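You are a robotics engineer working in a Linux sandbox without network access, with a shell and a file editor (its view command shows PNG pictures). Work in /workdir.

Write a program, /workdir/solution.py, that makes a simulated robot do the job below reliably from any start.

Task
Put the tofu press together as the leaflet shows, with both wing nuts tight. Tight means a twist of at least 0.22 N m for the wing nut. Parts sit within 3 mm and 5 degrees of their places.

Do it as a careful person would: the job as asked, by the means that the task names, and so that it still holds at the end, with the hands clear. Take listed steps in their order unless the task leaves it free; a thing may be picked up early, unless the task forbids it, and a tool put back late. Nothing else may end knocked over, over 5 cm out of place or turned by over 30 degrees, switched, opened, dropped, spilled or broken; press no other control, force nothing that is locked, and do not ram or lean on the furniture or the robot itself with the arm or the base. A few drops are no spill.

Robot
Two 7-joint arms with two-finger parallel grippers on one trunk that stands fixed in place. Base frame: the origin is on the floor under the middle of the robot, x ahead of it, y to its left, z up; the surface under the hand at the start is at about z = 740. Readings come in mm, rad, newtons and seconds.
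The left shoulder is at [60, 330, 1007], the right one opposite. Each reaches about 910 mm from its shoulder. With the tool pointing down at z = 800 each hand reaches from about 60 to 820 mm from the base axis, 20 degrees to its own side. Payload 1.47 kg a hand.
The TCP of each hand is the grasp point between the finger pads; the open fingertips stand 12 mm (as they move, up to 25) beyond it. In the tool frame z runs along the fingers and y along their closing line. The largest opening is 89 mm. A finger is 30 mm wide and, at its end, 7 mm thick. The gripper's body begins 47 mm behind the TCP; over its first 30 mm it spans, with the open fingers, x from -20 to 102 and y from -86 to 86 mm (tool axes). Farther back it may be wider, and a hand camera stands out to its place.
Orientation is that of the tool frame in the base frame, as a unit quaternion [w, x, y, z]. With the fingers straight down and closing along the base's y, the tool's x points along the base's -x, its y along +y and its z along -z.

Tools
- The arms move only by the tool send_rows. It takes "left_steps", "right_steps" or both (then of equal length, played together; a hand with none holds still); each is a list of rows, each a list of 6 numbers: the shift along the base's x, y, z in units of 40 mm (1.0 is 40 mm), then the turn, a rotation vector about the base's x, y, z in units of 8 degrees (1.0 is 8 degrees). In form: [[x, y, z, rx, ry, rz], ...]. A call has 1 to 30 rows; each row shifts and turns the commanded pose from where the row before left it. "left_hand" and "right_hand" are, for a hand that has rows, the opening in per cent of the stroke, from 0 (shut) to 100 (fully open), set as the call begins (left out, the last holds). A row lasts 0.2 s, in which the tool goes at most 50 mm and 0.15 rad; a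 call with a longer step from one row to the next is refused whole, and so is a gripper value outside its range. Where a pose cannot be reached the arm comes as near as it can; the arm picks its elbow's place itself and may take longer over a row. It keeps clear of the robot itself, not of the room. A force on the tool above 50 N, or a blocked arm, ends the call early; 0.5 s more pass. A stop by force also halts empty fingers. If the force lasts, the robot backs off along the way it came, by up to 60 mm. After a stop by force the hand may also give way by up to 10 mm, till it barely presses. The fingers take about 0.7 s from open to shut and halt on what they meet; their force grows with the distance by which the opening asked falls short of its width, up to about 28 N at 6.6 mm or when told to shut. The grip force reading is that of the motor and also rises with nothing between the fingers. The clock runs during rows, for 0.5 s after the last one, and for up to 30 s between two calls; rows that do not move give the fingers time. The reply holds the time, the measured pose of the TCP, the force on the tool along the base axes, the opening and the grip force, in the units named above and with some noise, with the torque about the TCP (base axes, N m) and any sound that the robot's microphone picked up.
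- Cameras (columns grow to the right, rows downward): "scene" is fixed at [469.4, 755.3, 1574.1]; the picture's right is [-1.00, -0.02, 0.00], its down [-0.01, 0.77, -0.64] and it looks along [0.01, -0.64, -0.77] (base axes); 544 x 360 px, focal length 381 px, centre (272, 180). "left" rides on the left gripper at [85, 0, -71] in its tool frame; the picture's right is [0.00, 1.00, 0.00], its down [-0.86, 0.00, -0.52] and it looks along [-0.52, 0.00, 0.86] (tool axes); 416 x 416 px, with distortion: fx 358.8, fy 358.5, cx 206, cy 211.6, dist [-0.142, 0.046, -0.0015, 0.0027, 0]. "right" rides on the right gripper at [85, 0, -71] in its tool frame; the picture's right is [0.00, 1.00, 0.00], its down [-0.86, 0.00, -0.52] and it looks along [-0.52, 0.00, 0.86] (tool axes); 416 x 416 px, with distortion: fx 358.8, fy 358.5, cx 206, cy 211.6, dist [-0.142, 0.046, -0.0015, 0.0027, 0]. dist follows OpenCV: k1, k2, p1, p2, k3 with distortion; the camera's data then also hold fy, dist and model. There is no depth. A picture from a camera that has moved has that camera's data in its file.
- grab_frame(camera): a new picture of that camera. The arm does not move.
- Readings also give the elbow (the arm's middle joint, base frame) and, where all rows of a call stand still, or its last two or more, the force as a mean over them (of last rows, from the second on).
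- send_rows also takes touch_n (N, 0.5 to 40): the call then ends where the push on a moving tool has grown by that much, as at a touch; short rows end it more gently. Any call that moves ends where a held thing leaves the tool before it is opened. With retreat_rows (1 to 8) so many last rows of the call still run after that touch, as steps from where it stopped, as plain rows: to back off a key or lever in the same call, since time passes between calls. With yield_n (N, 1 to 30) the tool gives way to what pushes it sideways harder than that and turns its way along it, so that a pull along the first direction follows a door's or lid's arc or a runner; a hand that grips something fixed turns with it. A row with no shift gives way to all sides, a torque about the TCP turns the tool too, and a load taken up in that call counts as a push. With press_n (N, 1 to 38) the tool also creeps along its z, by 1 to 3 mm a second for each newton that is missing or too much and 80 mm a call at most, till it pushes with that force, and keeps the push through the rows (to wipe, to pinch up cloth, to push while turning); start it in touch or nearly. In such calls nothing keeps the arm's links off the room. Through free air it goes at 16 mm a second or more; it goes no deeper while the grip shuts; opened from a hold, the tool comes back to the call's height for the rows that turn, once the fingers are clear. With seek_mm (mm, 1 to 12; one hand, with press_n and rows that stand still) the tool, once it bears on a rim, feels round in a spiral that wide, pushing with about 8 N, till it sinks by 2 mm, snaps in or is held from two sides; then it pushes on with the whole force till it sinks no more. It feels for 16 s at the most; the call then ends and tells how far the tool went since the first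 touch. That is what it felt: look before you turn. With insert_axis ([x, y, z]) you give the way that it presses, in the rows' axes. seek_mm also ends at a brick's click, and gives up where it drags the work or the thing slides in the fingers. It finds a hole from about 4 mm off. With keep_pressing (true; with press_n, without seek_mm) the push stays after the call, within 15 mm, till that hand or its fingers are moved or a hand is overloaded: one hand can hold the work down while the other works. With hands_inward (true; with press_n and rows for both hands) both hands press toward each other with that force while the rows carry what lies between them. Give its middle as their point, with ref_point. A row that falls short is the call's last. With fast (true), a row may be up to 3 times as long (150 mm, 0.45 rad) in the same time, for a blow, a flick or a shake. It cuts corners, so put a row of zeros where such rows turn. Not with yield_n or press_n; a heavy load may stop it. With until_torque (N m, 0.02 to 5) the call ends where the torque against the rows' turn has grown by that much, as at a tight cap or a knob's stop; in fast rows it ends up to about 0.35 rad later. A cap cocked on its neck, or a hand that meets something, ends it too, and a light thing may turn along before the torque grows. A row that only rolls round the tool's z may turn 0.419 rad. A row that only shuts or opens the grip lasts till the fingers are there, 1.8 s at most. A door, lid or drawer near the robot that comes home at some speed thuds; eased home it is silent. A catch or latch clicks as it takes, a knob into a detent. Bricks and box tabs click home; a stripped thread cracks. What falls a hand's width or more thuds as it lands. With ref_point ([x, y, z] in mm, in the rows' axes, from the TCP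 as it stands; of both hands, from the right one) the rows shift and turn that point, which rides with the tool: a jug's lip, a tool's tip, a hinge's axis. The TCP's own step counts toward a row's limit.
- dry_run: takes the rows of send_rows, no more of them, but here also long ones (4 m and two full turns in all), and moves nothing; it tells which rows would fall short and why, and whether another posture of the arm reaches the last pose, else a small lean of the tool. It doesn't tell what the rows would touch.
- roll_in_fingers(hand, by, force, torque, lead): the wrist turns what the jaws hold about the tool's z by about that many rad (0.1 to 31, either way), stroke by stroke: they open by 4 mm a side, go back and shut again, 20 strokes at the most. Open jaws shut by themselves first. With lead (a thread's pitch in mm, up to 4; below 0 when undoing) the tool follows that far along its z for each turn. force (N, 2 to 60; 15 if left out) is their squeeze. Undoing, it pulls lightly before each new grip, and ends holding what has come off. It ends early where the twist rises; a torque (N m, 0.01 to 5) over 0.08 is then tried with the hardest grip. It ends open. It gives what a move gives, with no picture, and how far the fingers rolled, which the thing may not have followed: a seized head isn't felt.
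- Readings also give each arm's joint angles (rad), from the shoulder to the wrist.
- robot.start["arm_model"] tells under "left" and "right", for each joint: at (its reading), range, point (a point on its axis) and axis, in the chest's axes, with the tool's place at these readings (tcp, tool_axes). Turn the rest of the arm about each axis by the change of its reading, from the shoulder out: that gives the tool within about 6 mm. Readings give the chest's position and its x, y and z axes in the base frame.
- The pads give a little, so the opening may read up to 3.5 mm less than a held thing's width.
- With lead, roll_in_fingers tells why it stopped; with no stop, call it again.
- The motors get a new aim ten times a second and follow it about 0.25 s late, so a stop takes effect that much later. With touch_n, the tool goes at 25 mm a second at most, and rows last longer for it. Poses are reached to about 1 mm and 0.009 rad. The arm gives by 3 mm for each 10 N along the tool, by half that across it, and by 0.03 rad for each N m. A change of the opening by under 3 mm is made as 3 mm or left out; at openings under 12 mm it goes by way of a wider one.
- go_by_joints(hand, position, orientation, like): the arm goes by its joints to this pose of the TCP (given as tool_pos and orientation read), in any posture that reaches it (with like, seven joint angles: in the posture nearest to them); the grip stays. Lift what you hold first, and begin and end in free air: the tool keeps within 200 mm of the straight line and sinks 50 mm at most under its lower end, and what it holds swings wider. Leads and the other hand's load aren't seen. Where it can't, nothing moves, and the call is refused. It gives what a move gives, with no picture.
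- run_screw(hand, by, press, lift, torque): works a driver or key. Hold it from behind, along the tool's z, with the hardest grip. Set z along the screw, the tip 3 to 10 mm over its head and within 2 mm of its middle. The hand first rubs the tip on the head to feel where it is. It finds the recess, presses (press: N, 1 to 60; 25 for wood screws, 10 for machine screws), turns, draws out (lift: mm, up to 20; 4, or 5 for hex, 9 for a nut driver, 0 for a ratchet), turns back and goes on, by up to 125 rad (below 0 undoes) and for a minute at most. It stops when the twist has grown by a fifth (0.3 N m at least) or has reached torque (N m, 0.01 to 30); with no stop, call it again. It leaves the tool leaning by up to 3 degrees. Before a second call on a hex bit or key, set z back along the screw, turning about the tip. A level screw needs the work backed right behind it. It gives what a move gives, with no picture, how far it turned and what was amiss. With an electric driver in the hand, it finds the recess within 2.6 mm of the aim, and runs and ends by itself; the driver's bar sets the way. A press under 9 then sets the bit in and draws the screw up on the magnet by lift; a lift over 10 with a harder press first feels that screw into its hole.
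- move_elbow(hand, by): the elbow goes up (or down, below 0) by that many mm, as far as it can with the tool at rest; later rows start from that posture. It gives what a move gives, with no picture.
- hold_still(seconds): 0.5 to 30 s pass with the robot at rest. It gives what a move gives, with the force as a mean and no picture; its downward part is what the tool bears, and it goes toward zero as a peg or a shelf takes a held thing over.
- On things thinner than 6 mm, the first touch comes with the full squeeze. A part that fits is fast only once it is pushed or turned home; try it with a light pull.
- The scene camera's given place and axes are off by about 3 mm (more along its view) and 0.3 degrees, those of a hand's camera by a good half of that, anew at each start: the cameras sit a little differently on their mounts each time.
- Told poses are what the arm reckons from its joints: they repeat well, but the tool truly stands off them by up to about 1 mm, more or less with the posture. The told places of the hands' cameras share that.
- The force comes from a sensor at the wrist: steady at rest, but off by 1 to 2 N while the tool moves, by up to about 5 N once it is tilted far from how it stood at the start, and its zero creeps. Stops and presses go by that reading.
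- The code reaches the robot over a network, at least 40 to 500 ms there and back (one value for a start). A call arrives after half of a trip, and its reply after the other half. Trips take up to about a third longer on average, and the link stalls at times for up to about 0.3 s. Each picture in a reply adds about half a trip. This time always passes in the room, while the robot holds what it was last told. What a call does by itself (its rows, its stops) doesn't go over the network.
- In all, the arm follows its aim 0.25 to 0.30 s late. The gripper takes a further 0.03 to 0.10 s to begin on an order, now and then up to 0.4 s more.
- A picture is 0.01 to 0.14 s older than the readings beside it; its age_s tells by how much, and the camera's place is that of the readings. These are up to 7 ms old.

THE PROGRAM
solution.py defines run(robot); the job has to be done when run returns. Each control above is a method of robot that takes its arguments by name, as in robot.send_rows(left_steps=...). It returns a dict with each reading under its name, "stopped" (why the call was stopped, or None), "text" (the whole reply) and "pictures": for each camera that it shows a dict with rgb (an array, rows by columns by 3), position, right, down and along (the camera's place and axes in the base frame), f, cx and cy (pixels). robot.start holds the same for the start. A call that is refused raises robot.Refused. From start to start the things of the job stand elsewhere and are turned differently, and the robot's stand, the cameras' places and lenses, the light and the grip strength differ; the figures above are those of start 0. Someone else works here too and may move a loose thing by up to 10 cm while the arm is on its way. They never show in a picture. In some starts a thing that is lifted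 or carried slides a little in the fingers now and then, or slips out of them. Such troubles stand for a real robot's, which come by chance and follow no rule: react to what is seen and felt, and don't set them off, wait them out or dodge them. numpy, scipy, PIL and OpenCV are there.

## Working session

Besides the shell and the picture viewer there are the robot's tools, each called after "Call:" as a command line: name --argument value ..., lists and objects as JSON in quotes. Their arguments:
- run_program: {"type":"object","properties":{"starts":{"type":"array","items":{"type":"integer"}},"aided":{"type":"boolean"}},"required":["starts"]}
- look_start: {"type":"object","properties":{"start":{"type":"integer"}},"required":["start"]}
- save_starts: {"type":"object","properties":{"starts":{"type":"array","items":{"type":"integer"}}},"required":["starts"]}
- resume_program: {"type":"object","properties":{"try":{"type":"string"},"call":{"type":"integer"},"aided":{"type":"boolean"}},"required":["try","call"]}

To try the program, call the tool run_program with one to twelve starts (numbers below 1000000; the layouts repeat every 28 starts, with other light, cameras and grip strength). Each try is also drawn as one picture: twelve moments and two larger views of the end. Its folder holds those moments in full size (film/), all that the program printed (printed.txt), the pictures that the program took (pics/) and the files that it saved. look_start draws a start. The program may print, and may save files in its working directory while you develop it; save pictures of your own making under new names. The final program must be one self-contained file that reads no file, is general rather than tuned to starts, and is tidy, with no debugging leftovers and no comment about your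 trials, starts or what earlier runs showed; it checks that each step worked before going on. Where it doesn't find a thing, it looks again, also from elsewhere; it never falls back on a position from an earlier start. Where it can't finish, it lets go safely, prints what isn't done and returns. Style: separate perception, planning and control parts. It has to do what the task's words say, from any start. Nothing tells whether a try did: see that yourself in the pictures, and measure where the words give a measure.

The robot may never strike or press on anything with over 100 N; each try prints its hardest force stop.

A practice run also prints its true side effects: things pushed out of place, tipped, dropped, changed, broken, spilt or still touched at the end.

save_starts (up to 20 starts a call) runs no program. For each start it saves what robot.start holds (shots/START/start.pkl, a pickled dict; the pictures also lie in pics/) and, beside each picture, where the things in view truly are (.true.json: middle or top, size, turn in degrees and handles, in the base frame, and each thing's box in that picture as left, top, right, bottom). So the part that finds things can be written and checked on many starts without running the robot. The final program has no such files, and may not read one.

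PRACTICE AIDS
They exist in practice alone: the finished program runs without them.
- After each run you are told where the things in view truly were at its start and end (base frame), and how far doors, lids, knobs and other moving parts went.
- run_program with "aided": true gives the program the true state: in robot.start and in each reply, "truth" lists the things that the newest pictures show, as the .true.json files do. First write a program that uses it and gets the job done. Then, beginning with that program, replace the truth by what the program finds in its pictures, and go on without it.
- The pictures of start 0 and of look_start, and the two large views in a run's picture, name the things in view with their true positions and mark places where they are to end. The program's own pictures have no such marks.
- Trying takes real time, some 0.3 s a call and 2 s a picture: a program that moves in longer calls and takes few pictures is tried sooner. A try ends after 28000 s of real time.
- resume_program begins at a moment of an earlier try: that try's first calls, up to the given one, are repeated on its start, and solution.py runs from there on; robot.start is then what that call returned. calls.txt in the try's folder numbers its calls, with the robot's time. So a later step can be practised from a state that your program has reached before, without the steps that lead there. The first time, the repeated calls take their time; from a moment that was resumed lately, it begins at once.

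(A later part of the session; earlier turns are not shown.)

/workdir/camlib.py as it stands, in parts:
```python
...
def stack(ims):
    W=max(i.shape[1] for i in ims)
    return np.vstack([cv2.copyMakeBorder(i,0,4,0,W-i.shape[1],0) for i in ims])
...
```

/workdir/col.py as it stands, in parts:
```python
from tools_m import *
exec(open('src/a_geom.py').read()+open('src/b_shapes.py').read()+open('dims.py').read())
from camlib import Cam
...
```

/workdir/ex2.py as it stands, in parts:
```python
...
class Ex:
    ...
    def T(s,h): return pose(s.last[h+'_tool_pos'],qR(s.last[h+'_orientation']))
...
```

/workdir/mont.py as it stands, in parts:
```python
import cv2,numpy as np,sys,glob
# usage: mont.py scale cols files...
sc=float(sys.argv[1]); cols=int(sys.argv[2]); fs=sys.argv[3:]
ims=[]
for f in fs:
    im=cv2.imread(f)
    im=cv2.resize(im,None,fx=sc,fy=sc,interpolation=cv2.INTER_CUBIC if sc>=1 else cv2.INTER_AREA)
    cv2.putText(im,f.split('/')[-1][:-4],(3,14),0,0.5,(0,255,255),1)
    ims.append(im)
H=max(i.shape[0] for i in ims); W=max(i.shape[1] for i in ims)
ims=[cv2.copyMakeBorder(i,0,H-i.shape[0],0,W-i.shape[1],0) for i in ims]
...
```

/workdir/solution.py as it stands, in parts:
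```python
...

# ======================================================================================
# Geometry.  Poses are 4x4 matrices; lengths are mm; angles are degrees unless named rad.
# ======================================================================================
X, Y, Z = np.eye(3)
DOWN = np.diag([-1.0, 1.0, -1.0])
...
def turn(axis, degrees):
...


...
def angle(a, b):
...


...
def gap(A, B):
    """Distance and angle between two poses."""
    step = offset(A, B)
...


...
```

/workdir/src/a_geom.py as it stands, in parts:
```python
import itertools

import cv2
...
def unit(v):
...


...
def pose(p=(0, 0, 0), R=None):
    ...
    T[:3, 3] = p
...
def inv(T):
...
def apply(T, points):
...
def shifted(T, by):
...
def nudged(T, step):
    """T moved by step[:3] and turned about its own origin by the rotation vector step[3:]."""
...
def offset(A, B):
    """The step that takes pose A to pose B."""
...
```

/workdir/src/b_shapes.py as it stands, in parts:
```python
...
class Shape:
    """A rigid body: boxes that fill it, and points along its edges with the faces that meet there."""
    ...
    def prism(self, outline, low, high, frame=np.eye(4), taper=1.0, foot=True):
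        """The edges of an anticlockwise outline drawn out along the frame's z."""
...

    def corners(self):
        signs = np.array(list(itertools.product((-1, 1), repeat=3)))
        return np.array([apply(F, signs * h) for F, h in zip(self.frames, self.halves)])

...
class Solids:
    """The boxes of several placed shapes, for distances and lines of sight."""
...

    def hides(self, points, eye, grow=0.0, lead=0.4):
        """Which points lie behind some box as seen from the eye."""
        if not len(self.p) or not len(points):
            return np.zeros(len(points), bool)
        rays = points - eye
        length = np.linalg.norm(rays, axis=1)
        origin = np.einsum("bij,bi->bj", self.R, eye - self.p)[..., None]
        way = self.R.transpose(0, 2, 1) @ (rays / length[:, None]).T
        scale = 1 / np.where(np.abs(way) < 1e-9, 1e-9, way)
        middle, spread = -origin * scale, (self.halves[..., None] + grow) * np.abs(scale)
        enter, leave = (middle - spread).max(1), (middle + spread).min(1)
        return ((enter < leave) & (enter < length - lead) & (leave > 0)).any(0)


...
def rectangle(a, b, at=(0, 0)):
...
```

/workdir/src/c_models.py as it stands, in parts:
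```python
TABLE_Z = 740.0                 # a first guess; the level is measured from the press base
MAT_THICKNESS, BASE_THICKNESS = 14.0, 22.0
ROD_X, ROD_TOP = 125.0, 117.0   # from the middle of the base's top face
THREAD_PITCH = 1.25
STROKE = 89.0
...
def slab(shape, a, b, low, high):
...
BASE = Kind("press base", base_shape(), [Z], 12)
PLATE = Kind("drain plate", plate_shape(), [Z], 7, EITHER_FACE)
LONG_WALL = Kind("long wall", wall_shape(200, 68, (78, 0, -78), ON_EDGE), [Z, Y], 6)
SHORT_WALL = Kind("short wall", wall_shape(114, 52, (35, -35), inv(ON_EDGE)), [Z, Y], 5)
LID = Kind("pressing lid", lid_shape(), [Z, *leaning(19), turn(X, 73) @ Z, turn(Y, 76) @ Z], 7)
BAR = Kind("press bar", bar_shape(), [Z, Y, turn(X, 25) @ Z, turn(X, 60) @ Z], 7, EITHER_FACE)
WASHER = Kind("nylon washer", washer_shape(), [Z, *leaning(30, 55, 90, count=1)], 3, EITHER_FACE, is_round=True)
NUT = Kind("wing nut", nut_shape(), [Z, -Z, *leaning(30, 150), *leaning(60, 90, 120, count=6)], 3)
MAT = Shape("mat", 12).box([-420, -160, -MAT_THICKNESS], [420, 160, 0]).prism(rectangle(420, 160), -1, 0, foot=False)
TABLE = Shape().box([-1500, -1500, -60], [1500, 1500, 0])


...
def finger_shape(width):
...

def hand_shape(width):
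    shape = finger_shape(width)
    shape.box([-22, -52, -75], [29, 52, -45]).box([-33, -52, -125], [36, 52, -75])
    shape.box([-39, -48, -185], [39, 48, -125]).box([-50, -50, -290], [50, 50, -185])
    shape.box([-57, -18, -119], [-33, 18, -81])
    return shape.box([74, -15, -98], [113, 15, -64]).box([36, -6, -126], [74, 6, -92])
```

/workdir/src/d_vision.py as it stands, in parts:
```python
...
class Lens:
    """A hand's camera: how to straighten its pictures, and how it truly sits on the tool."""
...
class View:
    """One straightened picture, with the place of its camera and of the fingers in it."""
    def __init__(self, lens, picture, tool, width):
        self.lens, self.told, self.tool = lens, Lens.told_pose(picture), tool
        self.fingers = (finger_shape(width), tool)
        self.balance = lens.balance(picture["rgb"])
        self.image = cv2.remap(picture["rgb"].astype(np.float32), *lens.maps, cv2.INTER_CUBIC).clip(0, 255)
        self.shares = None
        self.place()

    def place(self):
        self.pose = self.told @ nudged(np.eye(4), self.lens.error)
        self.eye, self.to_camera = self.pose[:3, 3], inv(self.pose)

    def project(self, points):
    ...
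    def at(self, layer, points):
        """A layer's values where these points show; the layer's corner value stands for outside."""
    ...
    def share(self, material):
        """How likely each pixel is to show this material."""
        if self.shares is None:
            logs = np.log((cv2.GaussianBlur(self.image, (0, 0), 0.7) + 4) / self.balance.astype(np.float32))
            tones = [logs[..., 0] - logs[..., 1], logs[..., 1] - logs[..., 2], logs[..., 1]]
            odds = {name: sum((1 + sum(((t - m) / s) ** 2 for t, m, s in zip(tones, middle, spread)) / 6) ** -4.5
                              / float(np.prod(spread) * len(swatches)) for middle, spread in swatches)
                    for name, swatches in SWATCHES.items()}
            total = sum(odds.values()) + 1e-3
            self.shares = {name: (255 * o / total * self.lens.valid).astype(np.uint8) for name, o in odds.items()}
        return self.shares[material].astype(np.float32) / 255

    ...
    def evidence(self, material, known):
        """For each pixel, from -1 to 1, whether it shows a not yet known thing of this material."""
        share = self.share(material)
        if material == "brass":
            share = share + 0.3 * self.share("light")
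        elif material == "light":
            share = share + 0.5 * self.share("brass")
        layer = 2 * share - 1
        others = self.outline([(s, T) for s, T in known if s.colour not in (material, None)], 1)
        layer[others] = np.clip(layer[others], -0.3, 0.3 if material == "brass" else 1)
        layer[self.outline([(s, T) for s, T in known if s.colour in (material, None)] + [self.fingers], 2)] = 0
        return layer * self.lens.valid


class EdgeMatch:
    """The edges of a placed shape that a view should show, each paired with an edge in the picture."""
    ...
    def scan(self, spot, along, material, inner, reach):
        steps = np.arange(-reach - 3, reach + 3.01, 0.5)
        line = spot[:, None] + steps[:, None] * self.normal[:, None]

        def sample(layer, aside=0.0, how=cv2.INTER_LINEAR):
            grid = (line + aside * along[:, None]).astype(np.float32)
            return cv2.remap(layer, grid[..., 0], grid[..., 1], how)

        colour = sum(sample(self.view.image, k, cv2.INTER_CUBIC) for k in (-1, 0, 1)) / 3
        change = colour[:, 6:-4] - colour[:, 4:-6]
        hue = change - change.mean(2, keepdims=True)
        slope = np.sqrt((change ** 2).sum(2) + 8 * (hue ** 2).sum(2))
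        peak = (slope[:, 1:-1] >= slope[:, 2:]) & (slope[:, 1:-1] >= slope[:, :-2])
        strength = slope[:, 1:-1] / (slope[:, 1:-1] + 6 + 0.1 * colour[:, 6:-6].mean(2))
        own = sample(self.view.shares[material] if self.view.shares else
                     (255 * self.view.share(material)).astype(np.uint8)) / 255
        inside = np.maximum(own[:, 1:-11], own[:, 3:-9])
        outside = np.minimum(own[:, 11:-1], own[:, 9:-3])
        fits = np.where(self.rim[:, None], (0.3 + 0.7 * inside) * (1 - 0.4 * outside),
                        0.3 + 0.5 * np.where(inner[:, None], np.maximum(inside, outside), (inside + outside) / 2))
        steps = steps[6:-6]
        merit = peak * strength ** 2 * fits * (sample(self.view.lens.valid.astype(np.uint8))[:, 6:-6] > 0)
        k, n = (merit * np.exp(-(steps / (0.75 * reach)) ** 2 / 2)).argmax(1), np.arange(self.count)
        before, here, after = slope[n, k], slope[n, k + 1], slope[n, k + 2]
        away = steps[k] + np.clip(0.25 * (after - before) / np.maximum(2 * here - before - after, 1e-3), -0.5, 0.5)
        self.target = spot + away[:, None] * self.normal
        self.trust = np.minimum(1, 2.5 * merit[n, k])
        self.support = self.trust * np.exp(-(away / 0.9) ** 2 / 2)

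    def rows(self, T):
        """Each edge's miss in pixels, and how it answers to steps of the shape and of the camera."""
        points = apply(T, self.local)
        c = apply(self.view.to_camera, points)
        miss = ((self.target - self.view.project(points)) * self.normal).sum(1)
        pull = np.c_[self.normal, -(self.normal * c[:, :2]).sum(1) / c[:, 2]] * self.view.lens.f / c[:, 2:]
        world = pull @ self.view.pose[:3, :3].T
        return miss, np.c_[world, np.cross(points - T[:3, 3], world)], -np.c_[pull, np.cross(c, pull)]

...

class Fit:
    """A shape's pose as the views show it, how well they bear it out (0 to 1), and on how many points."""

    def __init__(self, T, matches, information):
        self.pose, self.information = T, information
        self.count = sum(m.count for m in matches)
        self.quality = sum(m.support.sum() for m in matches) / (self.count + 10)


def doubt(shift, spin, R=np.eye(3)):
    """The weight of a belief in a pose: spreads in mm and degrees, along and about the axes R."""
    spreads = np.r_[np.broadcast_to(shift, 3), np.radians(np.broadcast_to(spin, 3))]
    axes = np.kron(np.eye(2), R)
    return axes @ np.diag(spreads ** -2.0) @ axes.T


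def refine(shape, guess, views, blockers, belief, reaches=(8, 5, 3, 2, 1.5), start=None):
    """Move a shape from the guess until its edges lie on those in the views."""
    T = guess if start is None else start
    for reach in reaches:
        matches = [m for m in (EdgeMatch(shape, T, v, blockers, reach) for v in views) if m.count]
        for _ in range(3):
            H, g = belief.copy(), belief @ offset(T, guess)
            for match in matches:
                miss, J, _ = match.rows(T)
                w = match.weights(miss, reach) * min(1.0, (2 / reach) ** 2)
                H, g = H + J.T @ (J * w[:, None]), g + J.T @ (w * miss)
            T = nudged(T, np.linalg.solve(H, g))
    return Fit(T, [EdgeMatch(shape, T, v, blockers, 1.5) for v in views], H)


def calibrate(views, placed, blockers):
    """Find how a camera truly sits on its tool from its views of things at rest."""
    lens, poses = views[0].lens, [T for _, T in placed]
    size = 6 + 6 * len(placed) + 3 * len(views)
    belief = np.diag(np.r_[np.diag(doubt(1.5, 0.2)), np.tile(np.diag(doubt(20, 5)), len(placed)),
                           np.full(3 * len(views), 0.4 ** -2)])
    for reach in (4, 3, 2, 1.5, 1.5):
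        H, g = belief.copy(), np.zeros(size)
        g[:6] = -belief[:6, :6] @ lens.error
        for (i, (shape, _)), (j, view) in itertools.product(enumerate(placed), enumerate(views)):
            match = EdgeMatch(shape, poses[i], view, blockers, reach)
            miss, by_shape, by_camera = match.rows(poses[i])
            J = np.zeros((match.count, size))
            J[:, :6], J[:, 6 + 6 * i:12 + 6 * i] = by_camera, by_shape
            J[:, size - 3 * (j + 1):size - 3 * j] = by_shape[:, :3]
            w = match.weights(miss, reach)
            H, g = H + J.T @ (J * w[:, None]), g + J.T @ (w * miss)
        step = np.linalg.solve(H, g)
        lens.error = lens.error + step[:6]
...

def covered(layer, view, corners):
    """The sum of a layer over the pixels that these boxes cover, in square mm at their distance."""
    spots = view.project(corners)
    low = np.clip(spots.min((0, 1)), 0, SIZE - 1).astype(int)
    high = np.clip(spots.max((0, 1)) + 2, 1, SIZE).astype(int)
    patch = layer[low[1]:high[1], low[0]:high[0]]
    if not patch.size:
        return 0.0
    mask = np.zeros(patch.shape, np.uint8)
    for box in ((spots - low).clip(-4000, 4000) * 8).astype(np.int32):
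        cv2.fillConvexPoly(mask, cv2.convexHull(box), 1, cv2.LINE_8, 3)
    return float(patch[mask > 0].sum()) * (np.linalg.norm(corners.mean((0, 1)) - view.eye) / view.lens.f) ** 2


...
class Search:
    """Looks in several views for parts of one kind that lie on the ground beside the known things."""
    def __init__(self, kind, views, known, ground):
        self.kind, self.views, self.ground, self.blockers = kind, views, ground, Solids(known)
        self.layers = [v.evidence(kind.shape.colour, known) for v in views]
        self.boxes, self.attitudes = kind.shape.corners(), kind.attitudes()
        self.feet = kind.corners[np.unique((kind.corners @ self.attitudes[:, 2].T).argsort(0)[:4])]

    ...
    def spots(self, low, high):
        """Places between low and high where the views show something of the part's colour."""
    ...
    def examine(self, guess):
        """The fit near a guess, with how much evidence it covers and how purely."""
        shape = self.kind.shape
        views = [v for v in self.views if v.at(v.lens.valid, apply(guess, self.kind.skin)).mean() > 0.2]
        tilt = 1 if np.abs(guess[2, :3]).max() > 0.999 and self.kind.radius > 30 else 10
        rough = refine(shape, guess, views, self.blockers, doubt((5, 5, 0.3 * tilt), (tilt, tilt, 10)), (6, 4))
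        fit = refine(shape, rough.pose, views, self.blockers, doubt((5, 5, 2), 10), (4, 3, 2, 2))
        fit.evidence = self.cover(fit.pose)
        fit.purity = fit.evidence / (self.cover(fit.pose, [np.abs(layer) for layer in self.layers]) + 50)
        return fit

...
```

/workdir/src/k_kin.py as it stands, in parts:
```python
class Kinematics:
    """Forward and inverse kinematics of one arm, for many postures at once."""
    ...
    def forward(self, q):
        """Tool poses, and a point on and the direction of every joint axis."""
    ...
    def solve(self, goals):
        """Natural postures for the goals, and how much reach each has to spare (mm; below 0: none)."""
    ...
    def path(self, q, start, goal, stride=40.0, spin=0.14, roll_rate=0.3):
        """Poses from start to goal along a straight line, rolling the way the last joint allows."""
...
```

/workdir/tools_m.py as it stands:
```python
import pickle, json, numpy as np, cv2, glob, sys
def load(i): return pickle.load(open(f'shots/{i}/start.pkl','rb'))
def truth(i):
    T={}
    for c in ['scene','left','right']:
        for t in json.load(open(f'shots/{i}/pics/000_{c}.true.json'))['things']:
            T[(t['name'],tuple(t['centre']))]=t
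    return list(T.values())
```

```bash
cd /workdir
python - <<'E'
import re
s=open('src/b_shapes.py').read()
s=s.replace('''    def hides(self, points, eye''','''    def clearance(self, shape, poses, reach=30.0):
        """For each pose of a shape, how far it is at least from all the boxes, counted up to reach."""
        F = np.asarray(poses)[:, None] @ shape.frames
        centres, radii = F[..., :3, 3], np.linalg.norm(shape.halves, axis=1)
        best = np.full(len(F), reach)
        for B, p, h in zip(self.R, self.p, self.halves):
            outside = np.maximum(np.abs((centres - p) @ B) - h, 0)
            i, j = np.nonzero((outside ** 2).sum(2) < (radii + reach) ** 2)
            if len(i):
                own, d = F[i, j, :3, :3].transpose(0, 2, 1) @ B, (centres[i, j] - p) @ B
                crossed = np.cross(own[:, :, None], np.eye(3)).reshape(-1, 9, 3)
                axes = np.concatenate([own, np.broadcast_to(np.eye(3), own.shape), unit(crossed + 1e-7)], 1)
                spans = np.abs(axes) @ h + (np.abs(axes @ own.transpose(0, 2, 1)) * shape.halves[j, None]).sum(2)
                np.minimum.at(best, i, (np.abs(axes @ d[..., None])[..., 0] - spans).max(1))
        return best

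    def hides(self, points, eye''')
s=s.replace('''    def corners(self):''','''    def add(self, other, T=np.eye(4), grow=0.0):
        """Take in the boxes of another shape."""
        self.frames = np.append(self.frames, T @ other.frames, 0)
        self.halves = np.append(self.halves, other.halves + grow, 0)
        return self

    def corners(self):''')
open('src/b_shapes.py','w').write(s)

s=open('src/d_vision.py').read()
a=s.index('class Fit:'); b=s.index('def covered(')
s=s[:a]+'''def doubt(shift, spin, R=np.eye(3)):
    """The weight of a belief in a pose: spreads in mm and degrees, along and about the axes R."""
    spreads = np.r_[np.broadcast_to(shift, 3), np.radians(np.broadcast_to(spin, 3))]
    axes = np.kron(np.eye(2), R)
    return axes @ np.diag(spreads ** -2.0) @ axes.T


class Fit:
    """A shape, a belief in its pose (which may go with a carrier's), and what pictures make of it."""

    def __init__(self, shape, guess, belief, start=None, carrier=None):
        self.shape, self.guess, self.belief, self.carrier = shape, guess, belief, carrier
        self.pose = guess if start is None else start
        self.count, self.quality, self.spread = 0, 0.0, None

    def expected(self):
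        return self.carrier.pose @ inv(self.carrier.guess) @ self.guess if self.carrier else self.guess


def belief_terms(fits, size):
    """The normal equations of the beliefs alone."""
    H, g = np.zeros((size, size)), np.zeros(size)
    for i, fit in enumerate(fits):
        J = np.eye(6, size, 6 * i)
        if fit.carrier:
            k = 6 * fits.index(fit.carrier)
            J[:, k:k + 6] = -np.eye(6)
            J[:3, k + 3:k + 6] = np.cross(np.eye(3), fit.pose[:3, 3] - fit.carrier.pose[:3, 3])
        H += J.T @ fit.belief @ J
        g += J.T @ fit.belief @ offset(fit.pose, fit.expected())
    return H, g


def adjust(fits, views, known, reaches=(8, 5, 3, 2, 1.5), slack=0.4, calibrate=False):
    """Move shapes, and the views within their slack, until the shapes' edges lie on the pictures' edges."""
    views, n = [copy.copy(v) for v in views], 6 * len(fits)
    size = n + 3 * len(views) + 6
    firmness = np.r_[np.repeat(np.broadcast_to(slack, len(views)) ** -2.0, 3),
                     np.diag(doubt(1.5, 0.2)) * (1 if calibrate else 1e6)]

    def match(reach):
        blockers = [Solids(known + [(f.shape, f.pose) for f in fits if f is not fit]) for fit in fits]
        return [(i, j, EdgeMatch(fit.shape, fit.pose, view, blockers[i], reach))
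                for i, fit in enumerate(fits) for j, view in enumerate(views)]

    for reach in reaches:
        matches = [m for m in match(reach) if m[2].count]
        for _ in range(3):
            H, g = belief_terms(fits, size)
            H[n:, n:] += np.diag(firmness)
            g[n:] -= firmness * np.concatenate([v.shift for v in views] + [views[0].lens.error * calibrate])
            for i, j, edges in matches:
                terms = edges.terms(fits[i].pose, reach)
                k = np.r_[6 * i:6 * i + 6, n + 3 * j:n + 3 * j + 3, size - 6:size]
                H[np.ix_(k, k)] += terms[:-1, :-1]
                g[k] += terms[:-1, -1]
            step = np.linalg.solve(H, g)
            for i, fit in enumerate(fits):
                fit.pose = nudged(fit.pose, step[6 * i:6 * i + 6])
            if calibrate:
                views[0].lens.error = views[0].lens.error + step[-6:]
            for j, view in enumerate(views):
                view.place(view.shift + step[n + 3 * j:n + 3 * j + 3])
    matches, spread = match(1.5), np.linalg.inv(H)
    for i, fit in enumerate(fits):
        own = [edges for k, _, edges in matches if k == i]
        fit.count = sum(edges.count for edges in own)
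        fit.quality = sum(edges.support.sum() for edges in own) / (fit.count + 10)
        fit.spread = spread[6 * i:6 * i + 6, 6 * i:6 * i + 6]
    return fits[0]


'''+s[b:]
a=s.index('    def rows(self, T):'); b=s.index('def doubt(')
s=s[:a]+'''    def terms(self, T, reach):
        """Normal equations for steps of the shape, the view and the lens; outlines may look fat or thin."""
        points = apply(T, self.local)
        c = apply(self.view.to_camera, points)
        miss = ((self.target - self.view.project(points)) * self.normal).sum(1)
        pull = np.c_[self.normal, -(self.normal * c[:, :2]).sum(1) / c[:, 2]] * self.view.lens.f / c[:, 2:]
        world = pull @ self.view.pose[:3, :3].T
        rows = np.c_[world, np.cross(points - T[:3, 3], world), -world, -pull, -np.cross(c, pull), miss]
        weights = self.trust / (1 + (miss / (0.35 * reach)) ** 2) ** 2 * min(1.0, (2 / reach) ** 2)
        fat = (weights * self.rim) @ rows
        return rows.T @ (rows * weights[:, None]) - np.outer(fat, fat) / (weights @ self.rim + 0.4 ** -2)


'''+s[b:]
s=s.replace('''        self.shares = None
        self.place()

    def place(self):
        self.pose = self.told @ nudged(np.eye(4), self.lens.error)
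''','''        self.shares = {}
        self.place()

    def place(self, shift=(0.0, 0.0, 0.0)):
        self.shift = np.array(shift)
        self.pose = shifted(self.told @ nudged(np.eye(4), self.lens.error), shift)
''')
s=s.replace('''        """How likely each pixel is to show this material."""
        if self.shares is None:''','''        """How likely each pixel is to show this material, from 0 to 255."""
        if not self.shares:''')
s=s.replace('''            self.shares = {name: (255 * o / total * self.lens.valid).astype(np.uint8) for name, o in odds.items()}
        return self.shares[material].astype(np.float32) / 255''','''            self.shares.update({name: (255 * o / total * self.lens.valid).astype(np.uint8) for name, o in odds.items()})
        return self.shares[material]''')
s=s.replace('''        share = self.share(material)
        if material == "brass":''','''        share = self.share(material).astype(np.float32)
        if material == "brass":''').replace("layer = 2 * share - 1","layer = (share / 127.5 - 1).astype(np.float32)")
s=s.replace('''        own = sample(self.view.shares[material] if self.view.shares else
                     (255 * self.view.share(material)).astype(np.uint8)) / 255''','''        own = sample(self.view.share(material)) / 255''')
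s=s.replace("self.kind, self.views, self.ground, self.blockers = kind, views, ground, Solids(known)","self.kind, self.views, self.ground, self.known = kind, views, ground, known")
s=s.replace('''        rough = refine(shape, guess, views, self.blockers, doubt((5, 5, 0.3 * tilt), (tilt, tilt, 10)), (6, 4))
        fit = refine(shape, rough.pose, views, self.blockers, doubt((5, 5, 2), 10), (4, 3, 2, 2))
''','''        views = views or self.views
        rough = adjust([Fit(shape, guess, doubt((5, 5, 0.3 * tilt), (tilt, tilt, 10)))], views, self.known, (6, 4))
        fit = adjust([Fit(shape, rough.pose, doubt((5, 5, 2), 10))], views, self.known, (4, 3, 2, 2))
''')
open('src/d_vision.py','w').write(s)
s=open('src/a_geom.py').read().replace("import itertools\n","import copy\nimport itertools\n")
open('src/a_geom.py','w').write(s)
E
sed -i 's/^    for h,vs in((.left.*$/    for h,vs in (("left","b0 b1 b2 b3"),("right","s0 s1 s2 d0 d1")):/; s/^        calibrate(.*$/        adjust([Fit(a.shape,b,doubt(5,3)) for a,b in T if a in(BASE,SHORT_WALL,BAR,LID)],[V[n] for n in vs.split()],[],(5,4,3,2,1.5),calibrate=True); print(L[h].error[:3],np.degrees(L[h].error[3:])*10)/' t_search.py && python t_search.py 2>&1 | grep -v '^    .*q 0.[0-4]' | head -60; python - <<'E'
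import sys; sys.path.insert(0,'/workdir')
from tools_m import *
for i in (0,2,16): 
    s=load(i); print({k:v for k,v in s['pictures']['scene'].items() if k!='rgb'}, s['chest position'], s['arm_model']['left']['range'])
print([ (i,load(i)['chest position'][2], np.round(load(i)['left_tool_pos']).tolist(), np.round(load(i)['right_tool_pos']).tolist()) for i in range(0,28,4)])
print([t for t in truth(16) if t['name'] in ('leaflet','press bar') or 'leaf' in t['name']], set(t['name'] for i in range(28) for t in truth(i)))
E
```

```text
press base b0 b1 45 0.9s
    [448.4 149.6 774.9] err 1.9 0.1 q 0.95 n 779 pur 0.82 ev 54845
    [448.4 149.6 774.9] err 1.9 0.1 q 0.95 n 779 pur 0.82 ev 54845
    [448.4 149.6 774.9] err 1.9 0.1 q 0.95 n 779 pur 0.82 ev 54846
press bar b0 b3 270 0.7s
    [574.9 150.  761.8] err 1.2 0.5 q 0.95 n 535 pur 0.88 ev 19450
    [575.6 149.8 761. ] err 2.1 55.1 q 0.62 n 529 pur 0.89 ev 19677
    [575.5 149.9 761.2] err 1.9 54.6 q 0.62 n 529 pur 0.89 ev 19638
drain plate p0 l1 30 0.5s
    [403.6 445.3 764.4] err 1.5 0.6 q 0.87 n 318 pur 0.95 ev 22052
    [403.6 445.3 764.4] err 1.5 0.6 q 0.87 n 318 pur 0.95 ev 22053
    [403.6 445.3 764.4] err 1.5 0.6 q 0.87 n 318 pur 0.95 ev 22053
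long wall l1 l2 111 0.8s
    [574.5 445.1 787.4] err 0.8 0.1 q 0.87 n 693 pur 0.91 ev 8503
    [574.5 445.1 787.4] err 0.8 0.1 q 0.87 n 693 pur 0.91 ev 8503
    [574.5 445.1 787.4] err 0.8 0.1 q 0.87 n 693 pur 0.91 ev 8503
short wall s1 s2 63 0.5s
    [575.  -95.9 779.6] err 1.0 0.2 q 0.85 n 408 pur 0.92 ev 6258
    [575.  -95.9 779.6] err 1.0 0.2 q 0.85 n 408 pur 0.92 ev 6258
    [424.  -96.  779.4] err 1.6 0.2 q 0.83 n 404 pur 0.85 ev 4852
pressing lid d0 d1 260 0.6s
    [ 578.  -242.3  790.2] err 0.9 0.4 q 0.75 n 424 pur 0.94 ev 7674
    [ 578.  -242.3  790.2] err 0.9 0.4 q 0.75 n 424 pur 0.94 ev 7674
    [ 578.  -242.3  790.2] err 0.9 0.4 q 0.75 n 424 pur 0.94 ev 7674
pressing lid s1 s2 260 0.4s
nylon washer p0 p1 38 0.5s
    [342.2 330.3 755.8] err 2.9 3.3 q 0.83 n 122 pur 0.90 ev 1425
    [311.  418.8 755.6] err 3.1 1.8 q 0.84 n 130 pur 0.86 ev 1112
    [311.2 418.8 756.3] err 2.4 2.3 q 0.83 n 130 pur 0.86 ev 1117
wing nut s1 s2 486 0.6s
    [ 352.8 -151.2  763. ] err 3.2 1.0 q 0.82 n 344 pur 0.79 ev 949
    [ 353.  -151.2  763.5] err 2.8 1.0 q 0.82 n 344 pur 0.79 ev 941
wing nut m0 m1 486 0.8s
    [ 438.8 -185.5  761.8] err 1.5 1.3 q 0.74 n 374 pur 0.88 ev 850
    [ 438.8 -185.5  761.8] err 1.5 1.3 q 0.74 n 374 pur 0.87 ev 848
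    [ 438.8 -185.6  762.1] err 1.6 1.3 q 0.74 n 373 pur 0.87 ev 849
wing nut n0 486 0.4s
    [ 441.5 -184.4  759.9] err 3.3 1.4 q 0.74 n 152 pur 0.91 ev 603
    [ 439.7 -183.9  762.4] err 0.8 0.7 q 0.71 n 151 pur 0.91 ev 596
[-1.1 -0.2 -0.2] [-1.2  0.1  0.3]
[-1.2  0.3  0.6] [-1.3  0.8 -0.1]
{'position': array([ 469.4,  755.3, 1574.1]), 'right': array([-0.9999, -0.0151,  0.    ]), 'down': array([-0.0117,  0.7694, -0.6386]), 'along': array([ 0.0097, -0.6385, -0.7695]), 'f': 380.7, 'cx': 272.0, 'cy': 180.0, 'age_s': 0.037} [0.0, -0.1, 1007.0] [[-3.05433, 3.05433], [-2.02458, 2.05949], [-3.05433, 3.05433], [-0.05236, 3.15905], [-3.05433, 3.05433], [-1.65806, 3.10669], [-3.05433, 3.05433]]
{'position': array([ 338.6, -779. , 1533. ]), 'right': array([ 0.9095, -0.4156,  0.    ]), 'down': array([-0.2653, -0.5806, -0.7698]), 'along': array([ 0.3199,  0.7001, -0.6383]), 'f': 482.4, 'cx': 272.0, 'cy': 180.0, 'age_s': 0.099} [-0.1, -0.1, 1006.9] [[-3.05433, 3.05433], [-2.02458, 2.05949], [-3.05433, 3.05433], [-0.05236, 3.15905], [-3.05433, 3.05433], [-1.65806, 3.10669], [-3.05433, 3.05433]]
{'position': array([ 289.3,  208.2, 2213.6]), 'right': array([-0.3256, -0.9455,  0.    ]), 'down': array([-0.9282,  0.3196, -0.1903]), 'along': array([ 0.1799, -0.062 , -0.9817]), 'f': 494.5, 'cx': 272.0, 'cy': 180.0, 'age_s': 0.101} [0.1, 0.1, 1007.1] [[-3.05433, 3.05433], [-2.02458, 2.05949], [-3.05433, 3.05433], [-0.05236, 3.15905], [-3.05433, 3.05433], [-1.65806, 3.10669], [-3.05433, 3.05433]]
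[(0, 1007.0, [400.0, 234.0, 1098.0], [432.0, -167.0, 1009.0]), (4, 1007.0, [379.0, 98.0, 1072.0], [414.0, -364.0, 1057.0]), (8, 1007.0, [434.0, 162.0, 1010.0], [403.0, -227.0, 1079.0]), (12, 1006.9, [405.0, 224.0, 1079.0], [440.0, -143.0, 1003.0]), (16, 1007.1, [429.0, 174.0, 1061.0], [441.0, -142.0, 1000.0]), (20, 1007.1, [376.0, 110.0, 1079.0], [386.0, -256.0, 1053.0]), (24, 1007.0, [370.0, 130.0, 1102.0], [437.0, -151.0, 1029.0])]
[{'name': 'press bar', 'centre': [774.0, -100.0, 749.0], 'size': [290.0, 30.0, 18.0], 'yaw': -110.0, 'tilt': 0, 'foot_top_z': [740.0, 758.0], 'box': [132, 319, 333, 380]}] {'wing nut', 'pressing lid', 'nylon washer', 'long wall', 'press bar', 'tofu press leaflet', 'press base', 'tofu press board', 'drain plate', 'short wall'}
```

```bash
cd /workdir && python - <<'E'
import cv2,pickle
from tools_m import *
for i in (2,16,24,11): cv2.imwrite(f'tmp/s{i}.png',load(i)['pictures']['scene']['rgb'][:,:,::-1])
E
python mont.py 0.9 2 tmp/s{2,16,24,11}.png
```

```text
(no output)
```

View /workdir/tmp/m.png

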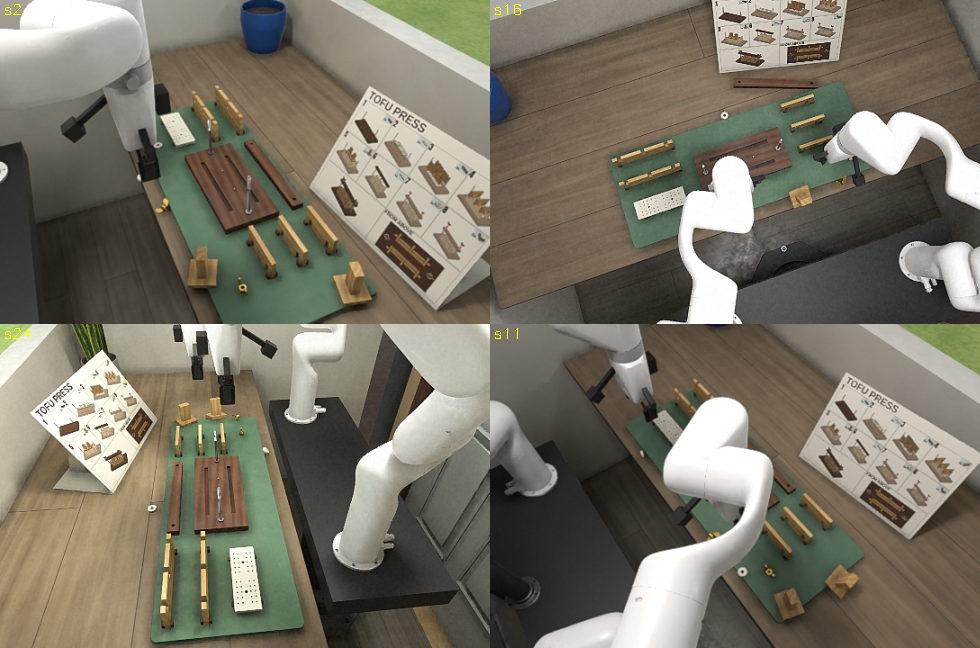

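```bash
cd /workdir && python - <<'E'
s=open('src/c_models.py').read()
s=s.replace('''MAT = Shape("mat", 12).box([-420, -160, -MAT_THICKNESS], [420, 160, 0]).prism(rectangle(420, 160), -1, 0, foot=False)
TABLE = Shape().box([-1500, -1500, -60], [1500, 1500, 0])
''','''MAT = slab(Shape("mat", 12), *MAT_HALF, -MAT_THICKNESS, 0)
TABLE = Shape().box([-1500, -1500, -60], [1500, 1500, 0])
''').replace('''MAT_THICKNESS, BASE_THICKNESS = 14.0, 22.0
''','''MAT_HALF, MAT_THICKNESS = (420.0, 160.0), 14.0
BASE_THICKNESS, LEAFLET_HEIGHT = 22.0, 280.0
''')
a=s.index('def hand_shape(width):')
s=s[:a]+'''def body_shape():
    shape = Shape().box([-22, -52, -75], [29, 52, -45]).box([-33, -52, -125], [36, 52, -75])
    shape.box([-39, -48, -185], [39, 48, -125]).box([-50, -50, -290], [50, 50, -185])
    shape.box([-57, -18, -119], [-33, 18, -81])
    return shape.box([74, -15, -98], [113, 15, -64]).box([36, -6, -126], [74, 6, -92])


def hand_shape(width):
    """The whole hand, its body with a margin."""
    return finger_shape(width).add(body_shape(), grow=2.0)


class Seat:
    """Where a part belongs on the base, and from how far above it meets what guides it."""

    def __init__(self, kind, at, entry, yaw=0):
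        self.kind, self.pose, self.entry = kind, pose(at, turn(Z, yaw)), entry


SEATS = [Seat(PLATE, (0, 0, 4), 6.5),
         *[Seat(LONG_WALL, (0, y, 26), 8) for y in (35, -35)],
         *[Seat(SHORT_WALL, (x, 0, 34), 24.7, 90) for x in (78, 0, -78)],
         *[Seat(LID, (x, 0, 45), 52) for x in (39, -39)],
         Seat(BAR, (0, 0, 91), 35),
         *[Seat(WASHER, (x, 0, 104), 17) for x in (ROD_X, -ROD_X)],
         *[Seat(NUT, (x, 0, 119), 9) for x in (ROD_X, -ROD_X)]]
'''
open('src/c_models.py','w').write(s)
E
cat > src/e_scene.py <<'E'
class Part:
    """One part of the kit: loose at a pose, or on its seat at a pose relative to the base."""

    def __init__(self, kind, T):
        self.kind, self.pose = kind, T
        self.seat = self.on_base = None
        self.failures = 0


class Scene:
    """What is known of the table and of everything on it."""

    def __init__(self):
        self.table_z, self.base, self.mat = TABLE_Z, None, None
        self.parts, self.racks, self.walls = [], [], []
        self.unexplored = [(Shape().box([150, -900, 0], [1200, 900, 165]).box([680, -900, 0], [1200, 900, 270]),
                            pose([0, 0, TABLE_Z]))]

    def loose(self, kind):
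        return [p for p in self.parts if p.kind is kind and not p.seat]

    def seated(self):
        return [p for p in self.parts if p.seat]

    def move_base(self, T):
        self.base = T
        for part in self.seated():
            part.pose = T @ part.on_base

    def things(self, without=()):
        """The placed shapes of the kit and its racks."""
        base = [(BASE.shape, self.base)] if self.base is not None and BASE not in without else []
        return base + self.racks + [(p.kind.shape, p.pose) for p in self.parts if p not in without]

    def floor(self):
        return [(TABLE, pose([0, 0, self.table_z]))] + ([(MAT, self.mat)] if self.mat is not None else [])

    def obstacles(self, without=()):
        return Solids(self.things(without) + self.floor() + self.walls + self.unexplored)

    def ground(self, with_press=True):
        """A function that gives the height of what a loose part could lie on."""
        if self.mat is None:
            return lambda spots: np.full(spots.shape[:-1], self.table_z + MAT_THICKNESS)
        heights = np.full((1300, 1800), self.table_z, np.float32)
        press = [(Shape().box([-150, -70, -1], [150, 70, 0]), self.base)]
        press += [(p.kind.shape, p.pose) for p in self.seated()]
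        boxes = [c for shape, T in [(MAT, self.mat)] + press * with_press for c in apply(T, shape.corners())]
        for corners in sorted(boxes, key=lambda c: c[:, 2].max()):
            hull = cv2.convexHull((8 * (corners[:, 1::-1] + [900, 0])).astype(np.int32))
            cv2.fillConvexPoly(heights, hull, float(np.sort(corners[:, 2])[4:].mean()), cv2.LINE_8, 3)

        def height(spots):
            cell = np.clip(spots + [0.5, 900.5], 0, [1299, 1799]).astype(int)
            return heights[cell[..., 0], cell[..., 1]]

        return height


E
cat > src/m_plan.py <<'E'
class Trouble(Exception):
    """A step did not work out."""


def yawed(yaw, pitch=0.0):
    """The hand pointing down; at yaw 0 its camera is on the robot's side."""
    return turn(Z, yaw) @ turn(Y, pitch) @ DOWN


def raised(T, by):
    return shifted(T, by * Z)


def backed(T, by):
    """A tool pose (or several) drawn back along its fingers."""
    return T @ pose(-by * Z)


def strain(kinematics, tools, obstacles):
    """How awkward each tool pose is for an arm; infinite where it cannot be taken."""
    q, spare = kinematics.solve(tools)
    joints = kinematics.forward(q)[1]
    links = np.stack([joints[:, 3], (joints[:, 3] + joints[:, 4]) / 2, joints[:, 4]], 1)
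    room = obstacles.distance(links, 100).min(1)
    roll = np.abs(q[:, 6])
    cost = 25 * np.maximum(roll - 1.9, 0) + 0.15 * np.maximum(50 - spare, 0) + 0.01 * np.maximum(250 - spare, 0)
    cost += 10 * np.maximum(0.5 - np.abs(q[:, 5]), 0) + 10 * np.maximum(np.abs(q[:, 4]) - 1.3, 0)
    return np.where((spare > 4) & (roll < 2.75) & (room > 75), cost, np.inf)


def viewpoints(arm, target, distance, obstacles, eyes=(), probes=None, load=None):
    """Tool poses from which the arm's camera sees the target well, unlike the given eyes; best first."""
    camera = arm.lens.mount
    tools = np.array([pose(target, yawed(yaw, pitch)) @ pose(-camera[:3, 3] - distance * camera[:3, 2])
                      for yaw in range(0, 360, 20) for pitch in (-12, 3, 18)])
    places = (tools @ camera)[:, :3, 3]
    cost = strain(arm.kinematics, tools, obstacles)
    cost[obstacles.clearance(load or hand_shape(STROKE), tools) < 20] = np.inf
    probes = np.array([target + 10 * Z]) if probes is None else probes
    for i in np.flatnonzero(np.isfinite(cost)):
        shift, spin = gap(arm.tool, tools[i])
        cost[i] += 0.01 * shift + 0.03 * spin + 40 * obstacles.hides(probes, places[i], 0, 3).mean()
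        cost[i] += sum(0.6 * max(0, 45 - angle(places[i] - target, eye - target)) for eye in eyes)
    return [(cost[i], tools[i]) for i in np.argsort(cost) if np.isfinite(cost[i])]


def route(arm, goal, obstacles, shape, margin=14.0):
    """Waypoints that take a shape in the arm's tool frame to the goal, clear of the obstacles."""
    start, kinematics = arm.tool, arm.kinematics
    ends = obstacles.clearance(shape, [start, goal])

    def within_reach(T):
        for _ in range(12):
            if kinematics.solve([T])[1][0] > 5:
                break
            T = shifted(T, 12 * unit((kinematics.shoulder - T[:3, 3] + 247 * T[:3, 2]) * [1, 1, 0]))
        return T

    def room(a, b, q):
        return obstacles.clearance(shape, kinematics.path(q, a, b, 12, 0.06, 0.06)).min()

    distance, spin = gap(start, goal)
    if room(start, goal, arm.joints) >= (min(margin, ends.min() - 1) if distance < 60 and spin < 20 else margin):
        return [goal]
    lowest = max(start[2, 3], goal[2, 3])
    for height in lowest + np.array([0, 25, 50, 80, 115, 150, 200]):
        up, over = (within_reach(raised(T, height - T[2, 3])) for T in (start, goal))
        if (room(up, over, arm.joints) >= margin and room(start, up, arm.joints) >= min(2, ends[0] - 0.7)
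                and room(over, goal, kinematics.solve([over])[0][0]) >= min(2, ends[1] - 0.7)):
            return [up, over, goal]
    raise Trouble("no free way for the hand")


E
cat > src/p_control.py <<'E'
# ======================================================================================
# Control: the two arms.
# ======================================================================================
ROW_UNITS = np.r_[[40.0] * 3, [np.radians(8)] * 3]
STILL = np.zeros(6)


class Link:
    """The robot and its latest readings."""

    def __init__(self, robot):
        self.robot, self.readings = robot, dict(robot.start)

    def call(self, control, **arguments):
        try:
            reply = getattr(self.robot, control)(**arguments)
        except self.robot.Refused as refusal:
            raise Trouble(f"{control} was refused: {refusal}")
        if "left_tool_pos" in reply:
            self.readings = reply
        return reply


class Arm:
    """One arm with its gripper and camera."""

    def __init__(self, link, side):
        self.link, self.side = link, side
        self.kinematics = Kinematics(link.robot.start, side)
        self.lens = Lens(link.robot.start["pictures"][side], self.tool)
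        outward = np.sign(self.kinematics.shoulder[1])
        self.home = pose([280, 520 * outward, 1080], yawed(180 + 45 * outward))
        self.held = self.in_hand = None

    def read(self, name):
        return self.link.readings[f"{self.side}_{name}"]

    @property
    def tool(self):
        w, x, y, z = self.read("orientation")
        return pose(self.read("tool_pos"), Rotation.from_quat([x, y, z, w]).as_matrix())

    @property
    def joints(self):
        return np.array(self.read("joint angles"), float)

    @property
    def width(self):
        return float(self.read("gripper_width"))

    def shape(self):
        """The hand and what it holds, in the tool frame."""
        shape = hand_shape(self.width)
        return shape.add(self.held.kind.shape, self.in_hand) if self.held else shape

    def send(self, steps, width=None, **options):
        """Play steps (mm and rad) as rows; gives the reason why they were stopped, if they were."""
        rows = (np.array(steps) / ROW_UNITS).tolist()
        if width is not None:
            options[f"{self.side}_hand"] = float(np.clip(100 * width / STROKE, 0, 100))
        for first in range(0, len(rows), 30):
            stopped = self.link.call("send_rows", **{f"{self.side}_steps": rows[first:first + 30]}, **options)["stopped"]
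            if stopped:
                return stopped
        return None

    def steps_through(self, waypoints, stride):
        steps, at, q = [], self.tool, self.joints
        for waypoint in waypoints:
            poses = [at] + self.kinematics.path(q, at, waypoint, stride)
            steps += [offset(a, b) for a, b in zip(poses, poses[1:])] + [STILL]
            at, q = waypoint, self.kinematics.solve([waypoint])[0][0] if len(waypoints) > 1 else q
        return steps

    def move(self, *waypoints, stride=32.0, **options):
        """Go through free air along straight lines, and check the arrival."""
        stopped = self.send(self.steps_through(waypoints, stride), **options)
        distance, spin = gap(self.tool, waypoints[-1])
        if stopped or distance > 8 or spin > 4:
            raise Trouble(f"the {self.side} hand fell short by {distance:.0f} mm and {spin:.0f} degrees: {stopped}")

    def settle(self, goal, within=0.45, lever=50.0, tries=5):
        """Creep up on a near pose until points within the lever's length are where they should be."""
        for attempt in range(tries):
            step = offset(self.tool, goal)
            if np.linalg.norm(step[:2]) + lever * abs(step[5]) < within and np.linalg.norm(step) < 0.8:
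                return
            rows = int(np.linalg.norm(step[:3]) / 10 + np.linalg.norm(step[3:]) / 0.05) + 1
            if self.send([step * (0.6 if attempt else 1) / rows] * rows + [STILL], touch_n=8):
                return

    def feel(self, shift, force, stride=3.0):
        """Move straight until the push has grown by this force; tells whether it has."""
        rows = int(np.linalg.norm(shift) / stride) + 1
        return bool(self.send([np.r_[shift, 0, 0, 0] / rows] * rows + [STILL], touch_n=force))

    def grip(self, width):
        self.send([STILL] * 3, width)

    def look(self):
        picture = self.link.call("grab_frame", camera=self.side)["pictures"][self.side]
        return View(self.lens, picture, self.tool, self.width)


class Mover:
    """Takes one arm at a time about the scene, the other one keeping out of its way."""

    def __init__(self, robot, scene):
        self.link, self.scene = Link(robot), scene
        self.arms = [Arm(self.link, side) for side in ("left", "right")]
        for arm in self.arms:
            foot = pose(arm.kinematics.shoulder)
            scene.walls.append((Shape().box([-90, -90, -300], [80, 90, 0]), foot))

    def other(self, arm):
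        return self.arms[arm is self.arms[0]]

    def obstacles(self, arm, without=(), beside=False):
        """What the arm must keep clear of; beside the other arm, that one's hand too."""
        other = self.other(arm)
        hand = [(Shape().add(other.shape(), grow=15), other.tool)] if beside else []
        return self.scene.obstacles([arm.held, other.held, *without], hand)

    def park(self, arm):
        if gap(arm.tool, arm.home)[0] > 20:
            self.travel(arm, arm.home, beside=True)

    def travel(self, arm, goal, beside=False, width=None):
        if not beside:
            self.park(self.other(arm))
        shape = arm.shape() if width is None else arm.shape().add(finger_shape(width))
        arm.move(*route(arm, goal, self.obstacles(arm, beside=beside), shape), width=width)

    def view(self, target, distance, arms=None, earlier=(), probes=None, beside=False):
        """Take a picture of the target, from another side than the earlier views."""
        eyes, options = [v.eye for v in earlier], []
        for arm in arms or self.arms:
            extra = 4 * (gap(arm.tool, arm.home)[0] < 20)
            obstacles = self.obstacles(arm, beside=beside)
            options += [(cost + extra, arm, tool)
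                        for cost, tool in viewpoints(arm, target, distance, obstacles, eyes, probes)[:3]]
        for _, arm, tool in sorted(options, key=lambda option: option[0]):
            try:
                self.travel(arm, tool, beside, STROKE)
                return arm.look()
            except Trouble as trouble:
                print(f"Trying another viewpoint: {trouble}")
        if distance > 420:
            raise Trouble("no viewpoint can be reached")
        nearer = target + 25 * unit((np.array([400, 0, 0]) - target) * [1, 1, 0])
        return self.view(nearer, distance + 35, arms, earlier, probes, beside)


E
python - <<'E'
s=open('/workdir/src/e_scene.py').read()
s=s.replace('''    def obstacles(self, without=()):
        return Solids(self.things(without) + self.floor() + self.walls + self.unexplored)''','''    def obstacles(self, without=(), more=()):
        return Solids(self.things(without) + self.floor() + self.walls + self.unexplored + list(more))''')
open('/workdir/src/e_scene.py','w').write(s)
s=open('/workdir/src/k_kin.py').read()
s='''# ======================================================================================
# Planning: postures, viewpoints, routes and grasps.
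# ======================================================================================
'''+s
open('/workdir/src/k_kin.py','w').write(s)
E
cat > rec_survey.py <<'E'
import pickle
def run(robot):
    scene=Scene(); m=Mover(robot,scene); rec=[]
    orig=m.link.call
    def call(c,**a):
        r=orig(c,**a)
        if c=='grab_frame':
            arm=m.arms[a['camera']=='right']
            rec.append(dict(side=arm.side,picture=r['pictures'][arm.side],tool=arm.tool,width=arm.width,truth=r.get('truth')))
        return r
    m.link.call=call
    L,R=m.arms
    views=[View(a.lens,robot.start['pictures'][a.side],a.tool,a.width) for a in m.arms]
    views.append(m.view(np.array([520.,50,760]),450,[R]))
    fits=Search(BASE,views,[],scene.ground()).run((250,-300),(850,400))
    print('base',[(f.pose[:3,3].round(1),round(f.quality,2),f.count) for f in fits[:2]])
    B=fits[0].pose; scene.base=B; c=B[:3,3]-[0,0,20]
    ax=B[:3,0]*np.sign(B[1,0]); ay=np.cross(ax,Z)
    scene.unexplored=[(Shape().box([-260,-600,0],[260,600,110]).box([220,-600,0],[600,600,270]),pose([c[0],c[1],740],np.array([ay,ax,Z]).T))]
    for arm,k in ((R,-1),(L,1)):
        for target,d in ((c,300),(c+k*300*ax,360)):
            vs=[]
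            for i in range(3):
                vs.append(m.view(target,d,[arm],vs)); print(arm.side,arm.tool[:3,3].round(),arm.joints.round(1),m.link.readings['time'])
    m.park(L)
    pickle.dump(dict(rec=rec,start=robot.start),open('rec.pkl','wb'))
E
cat src/[a-p]_*.py rec_survey.py > solution.py && python -c "import solution"
```

```text
(no output)
```

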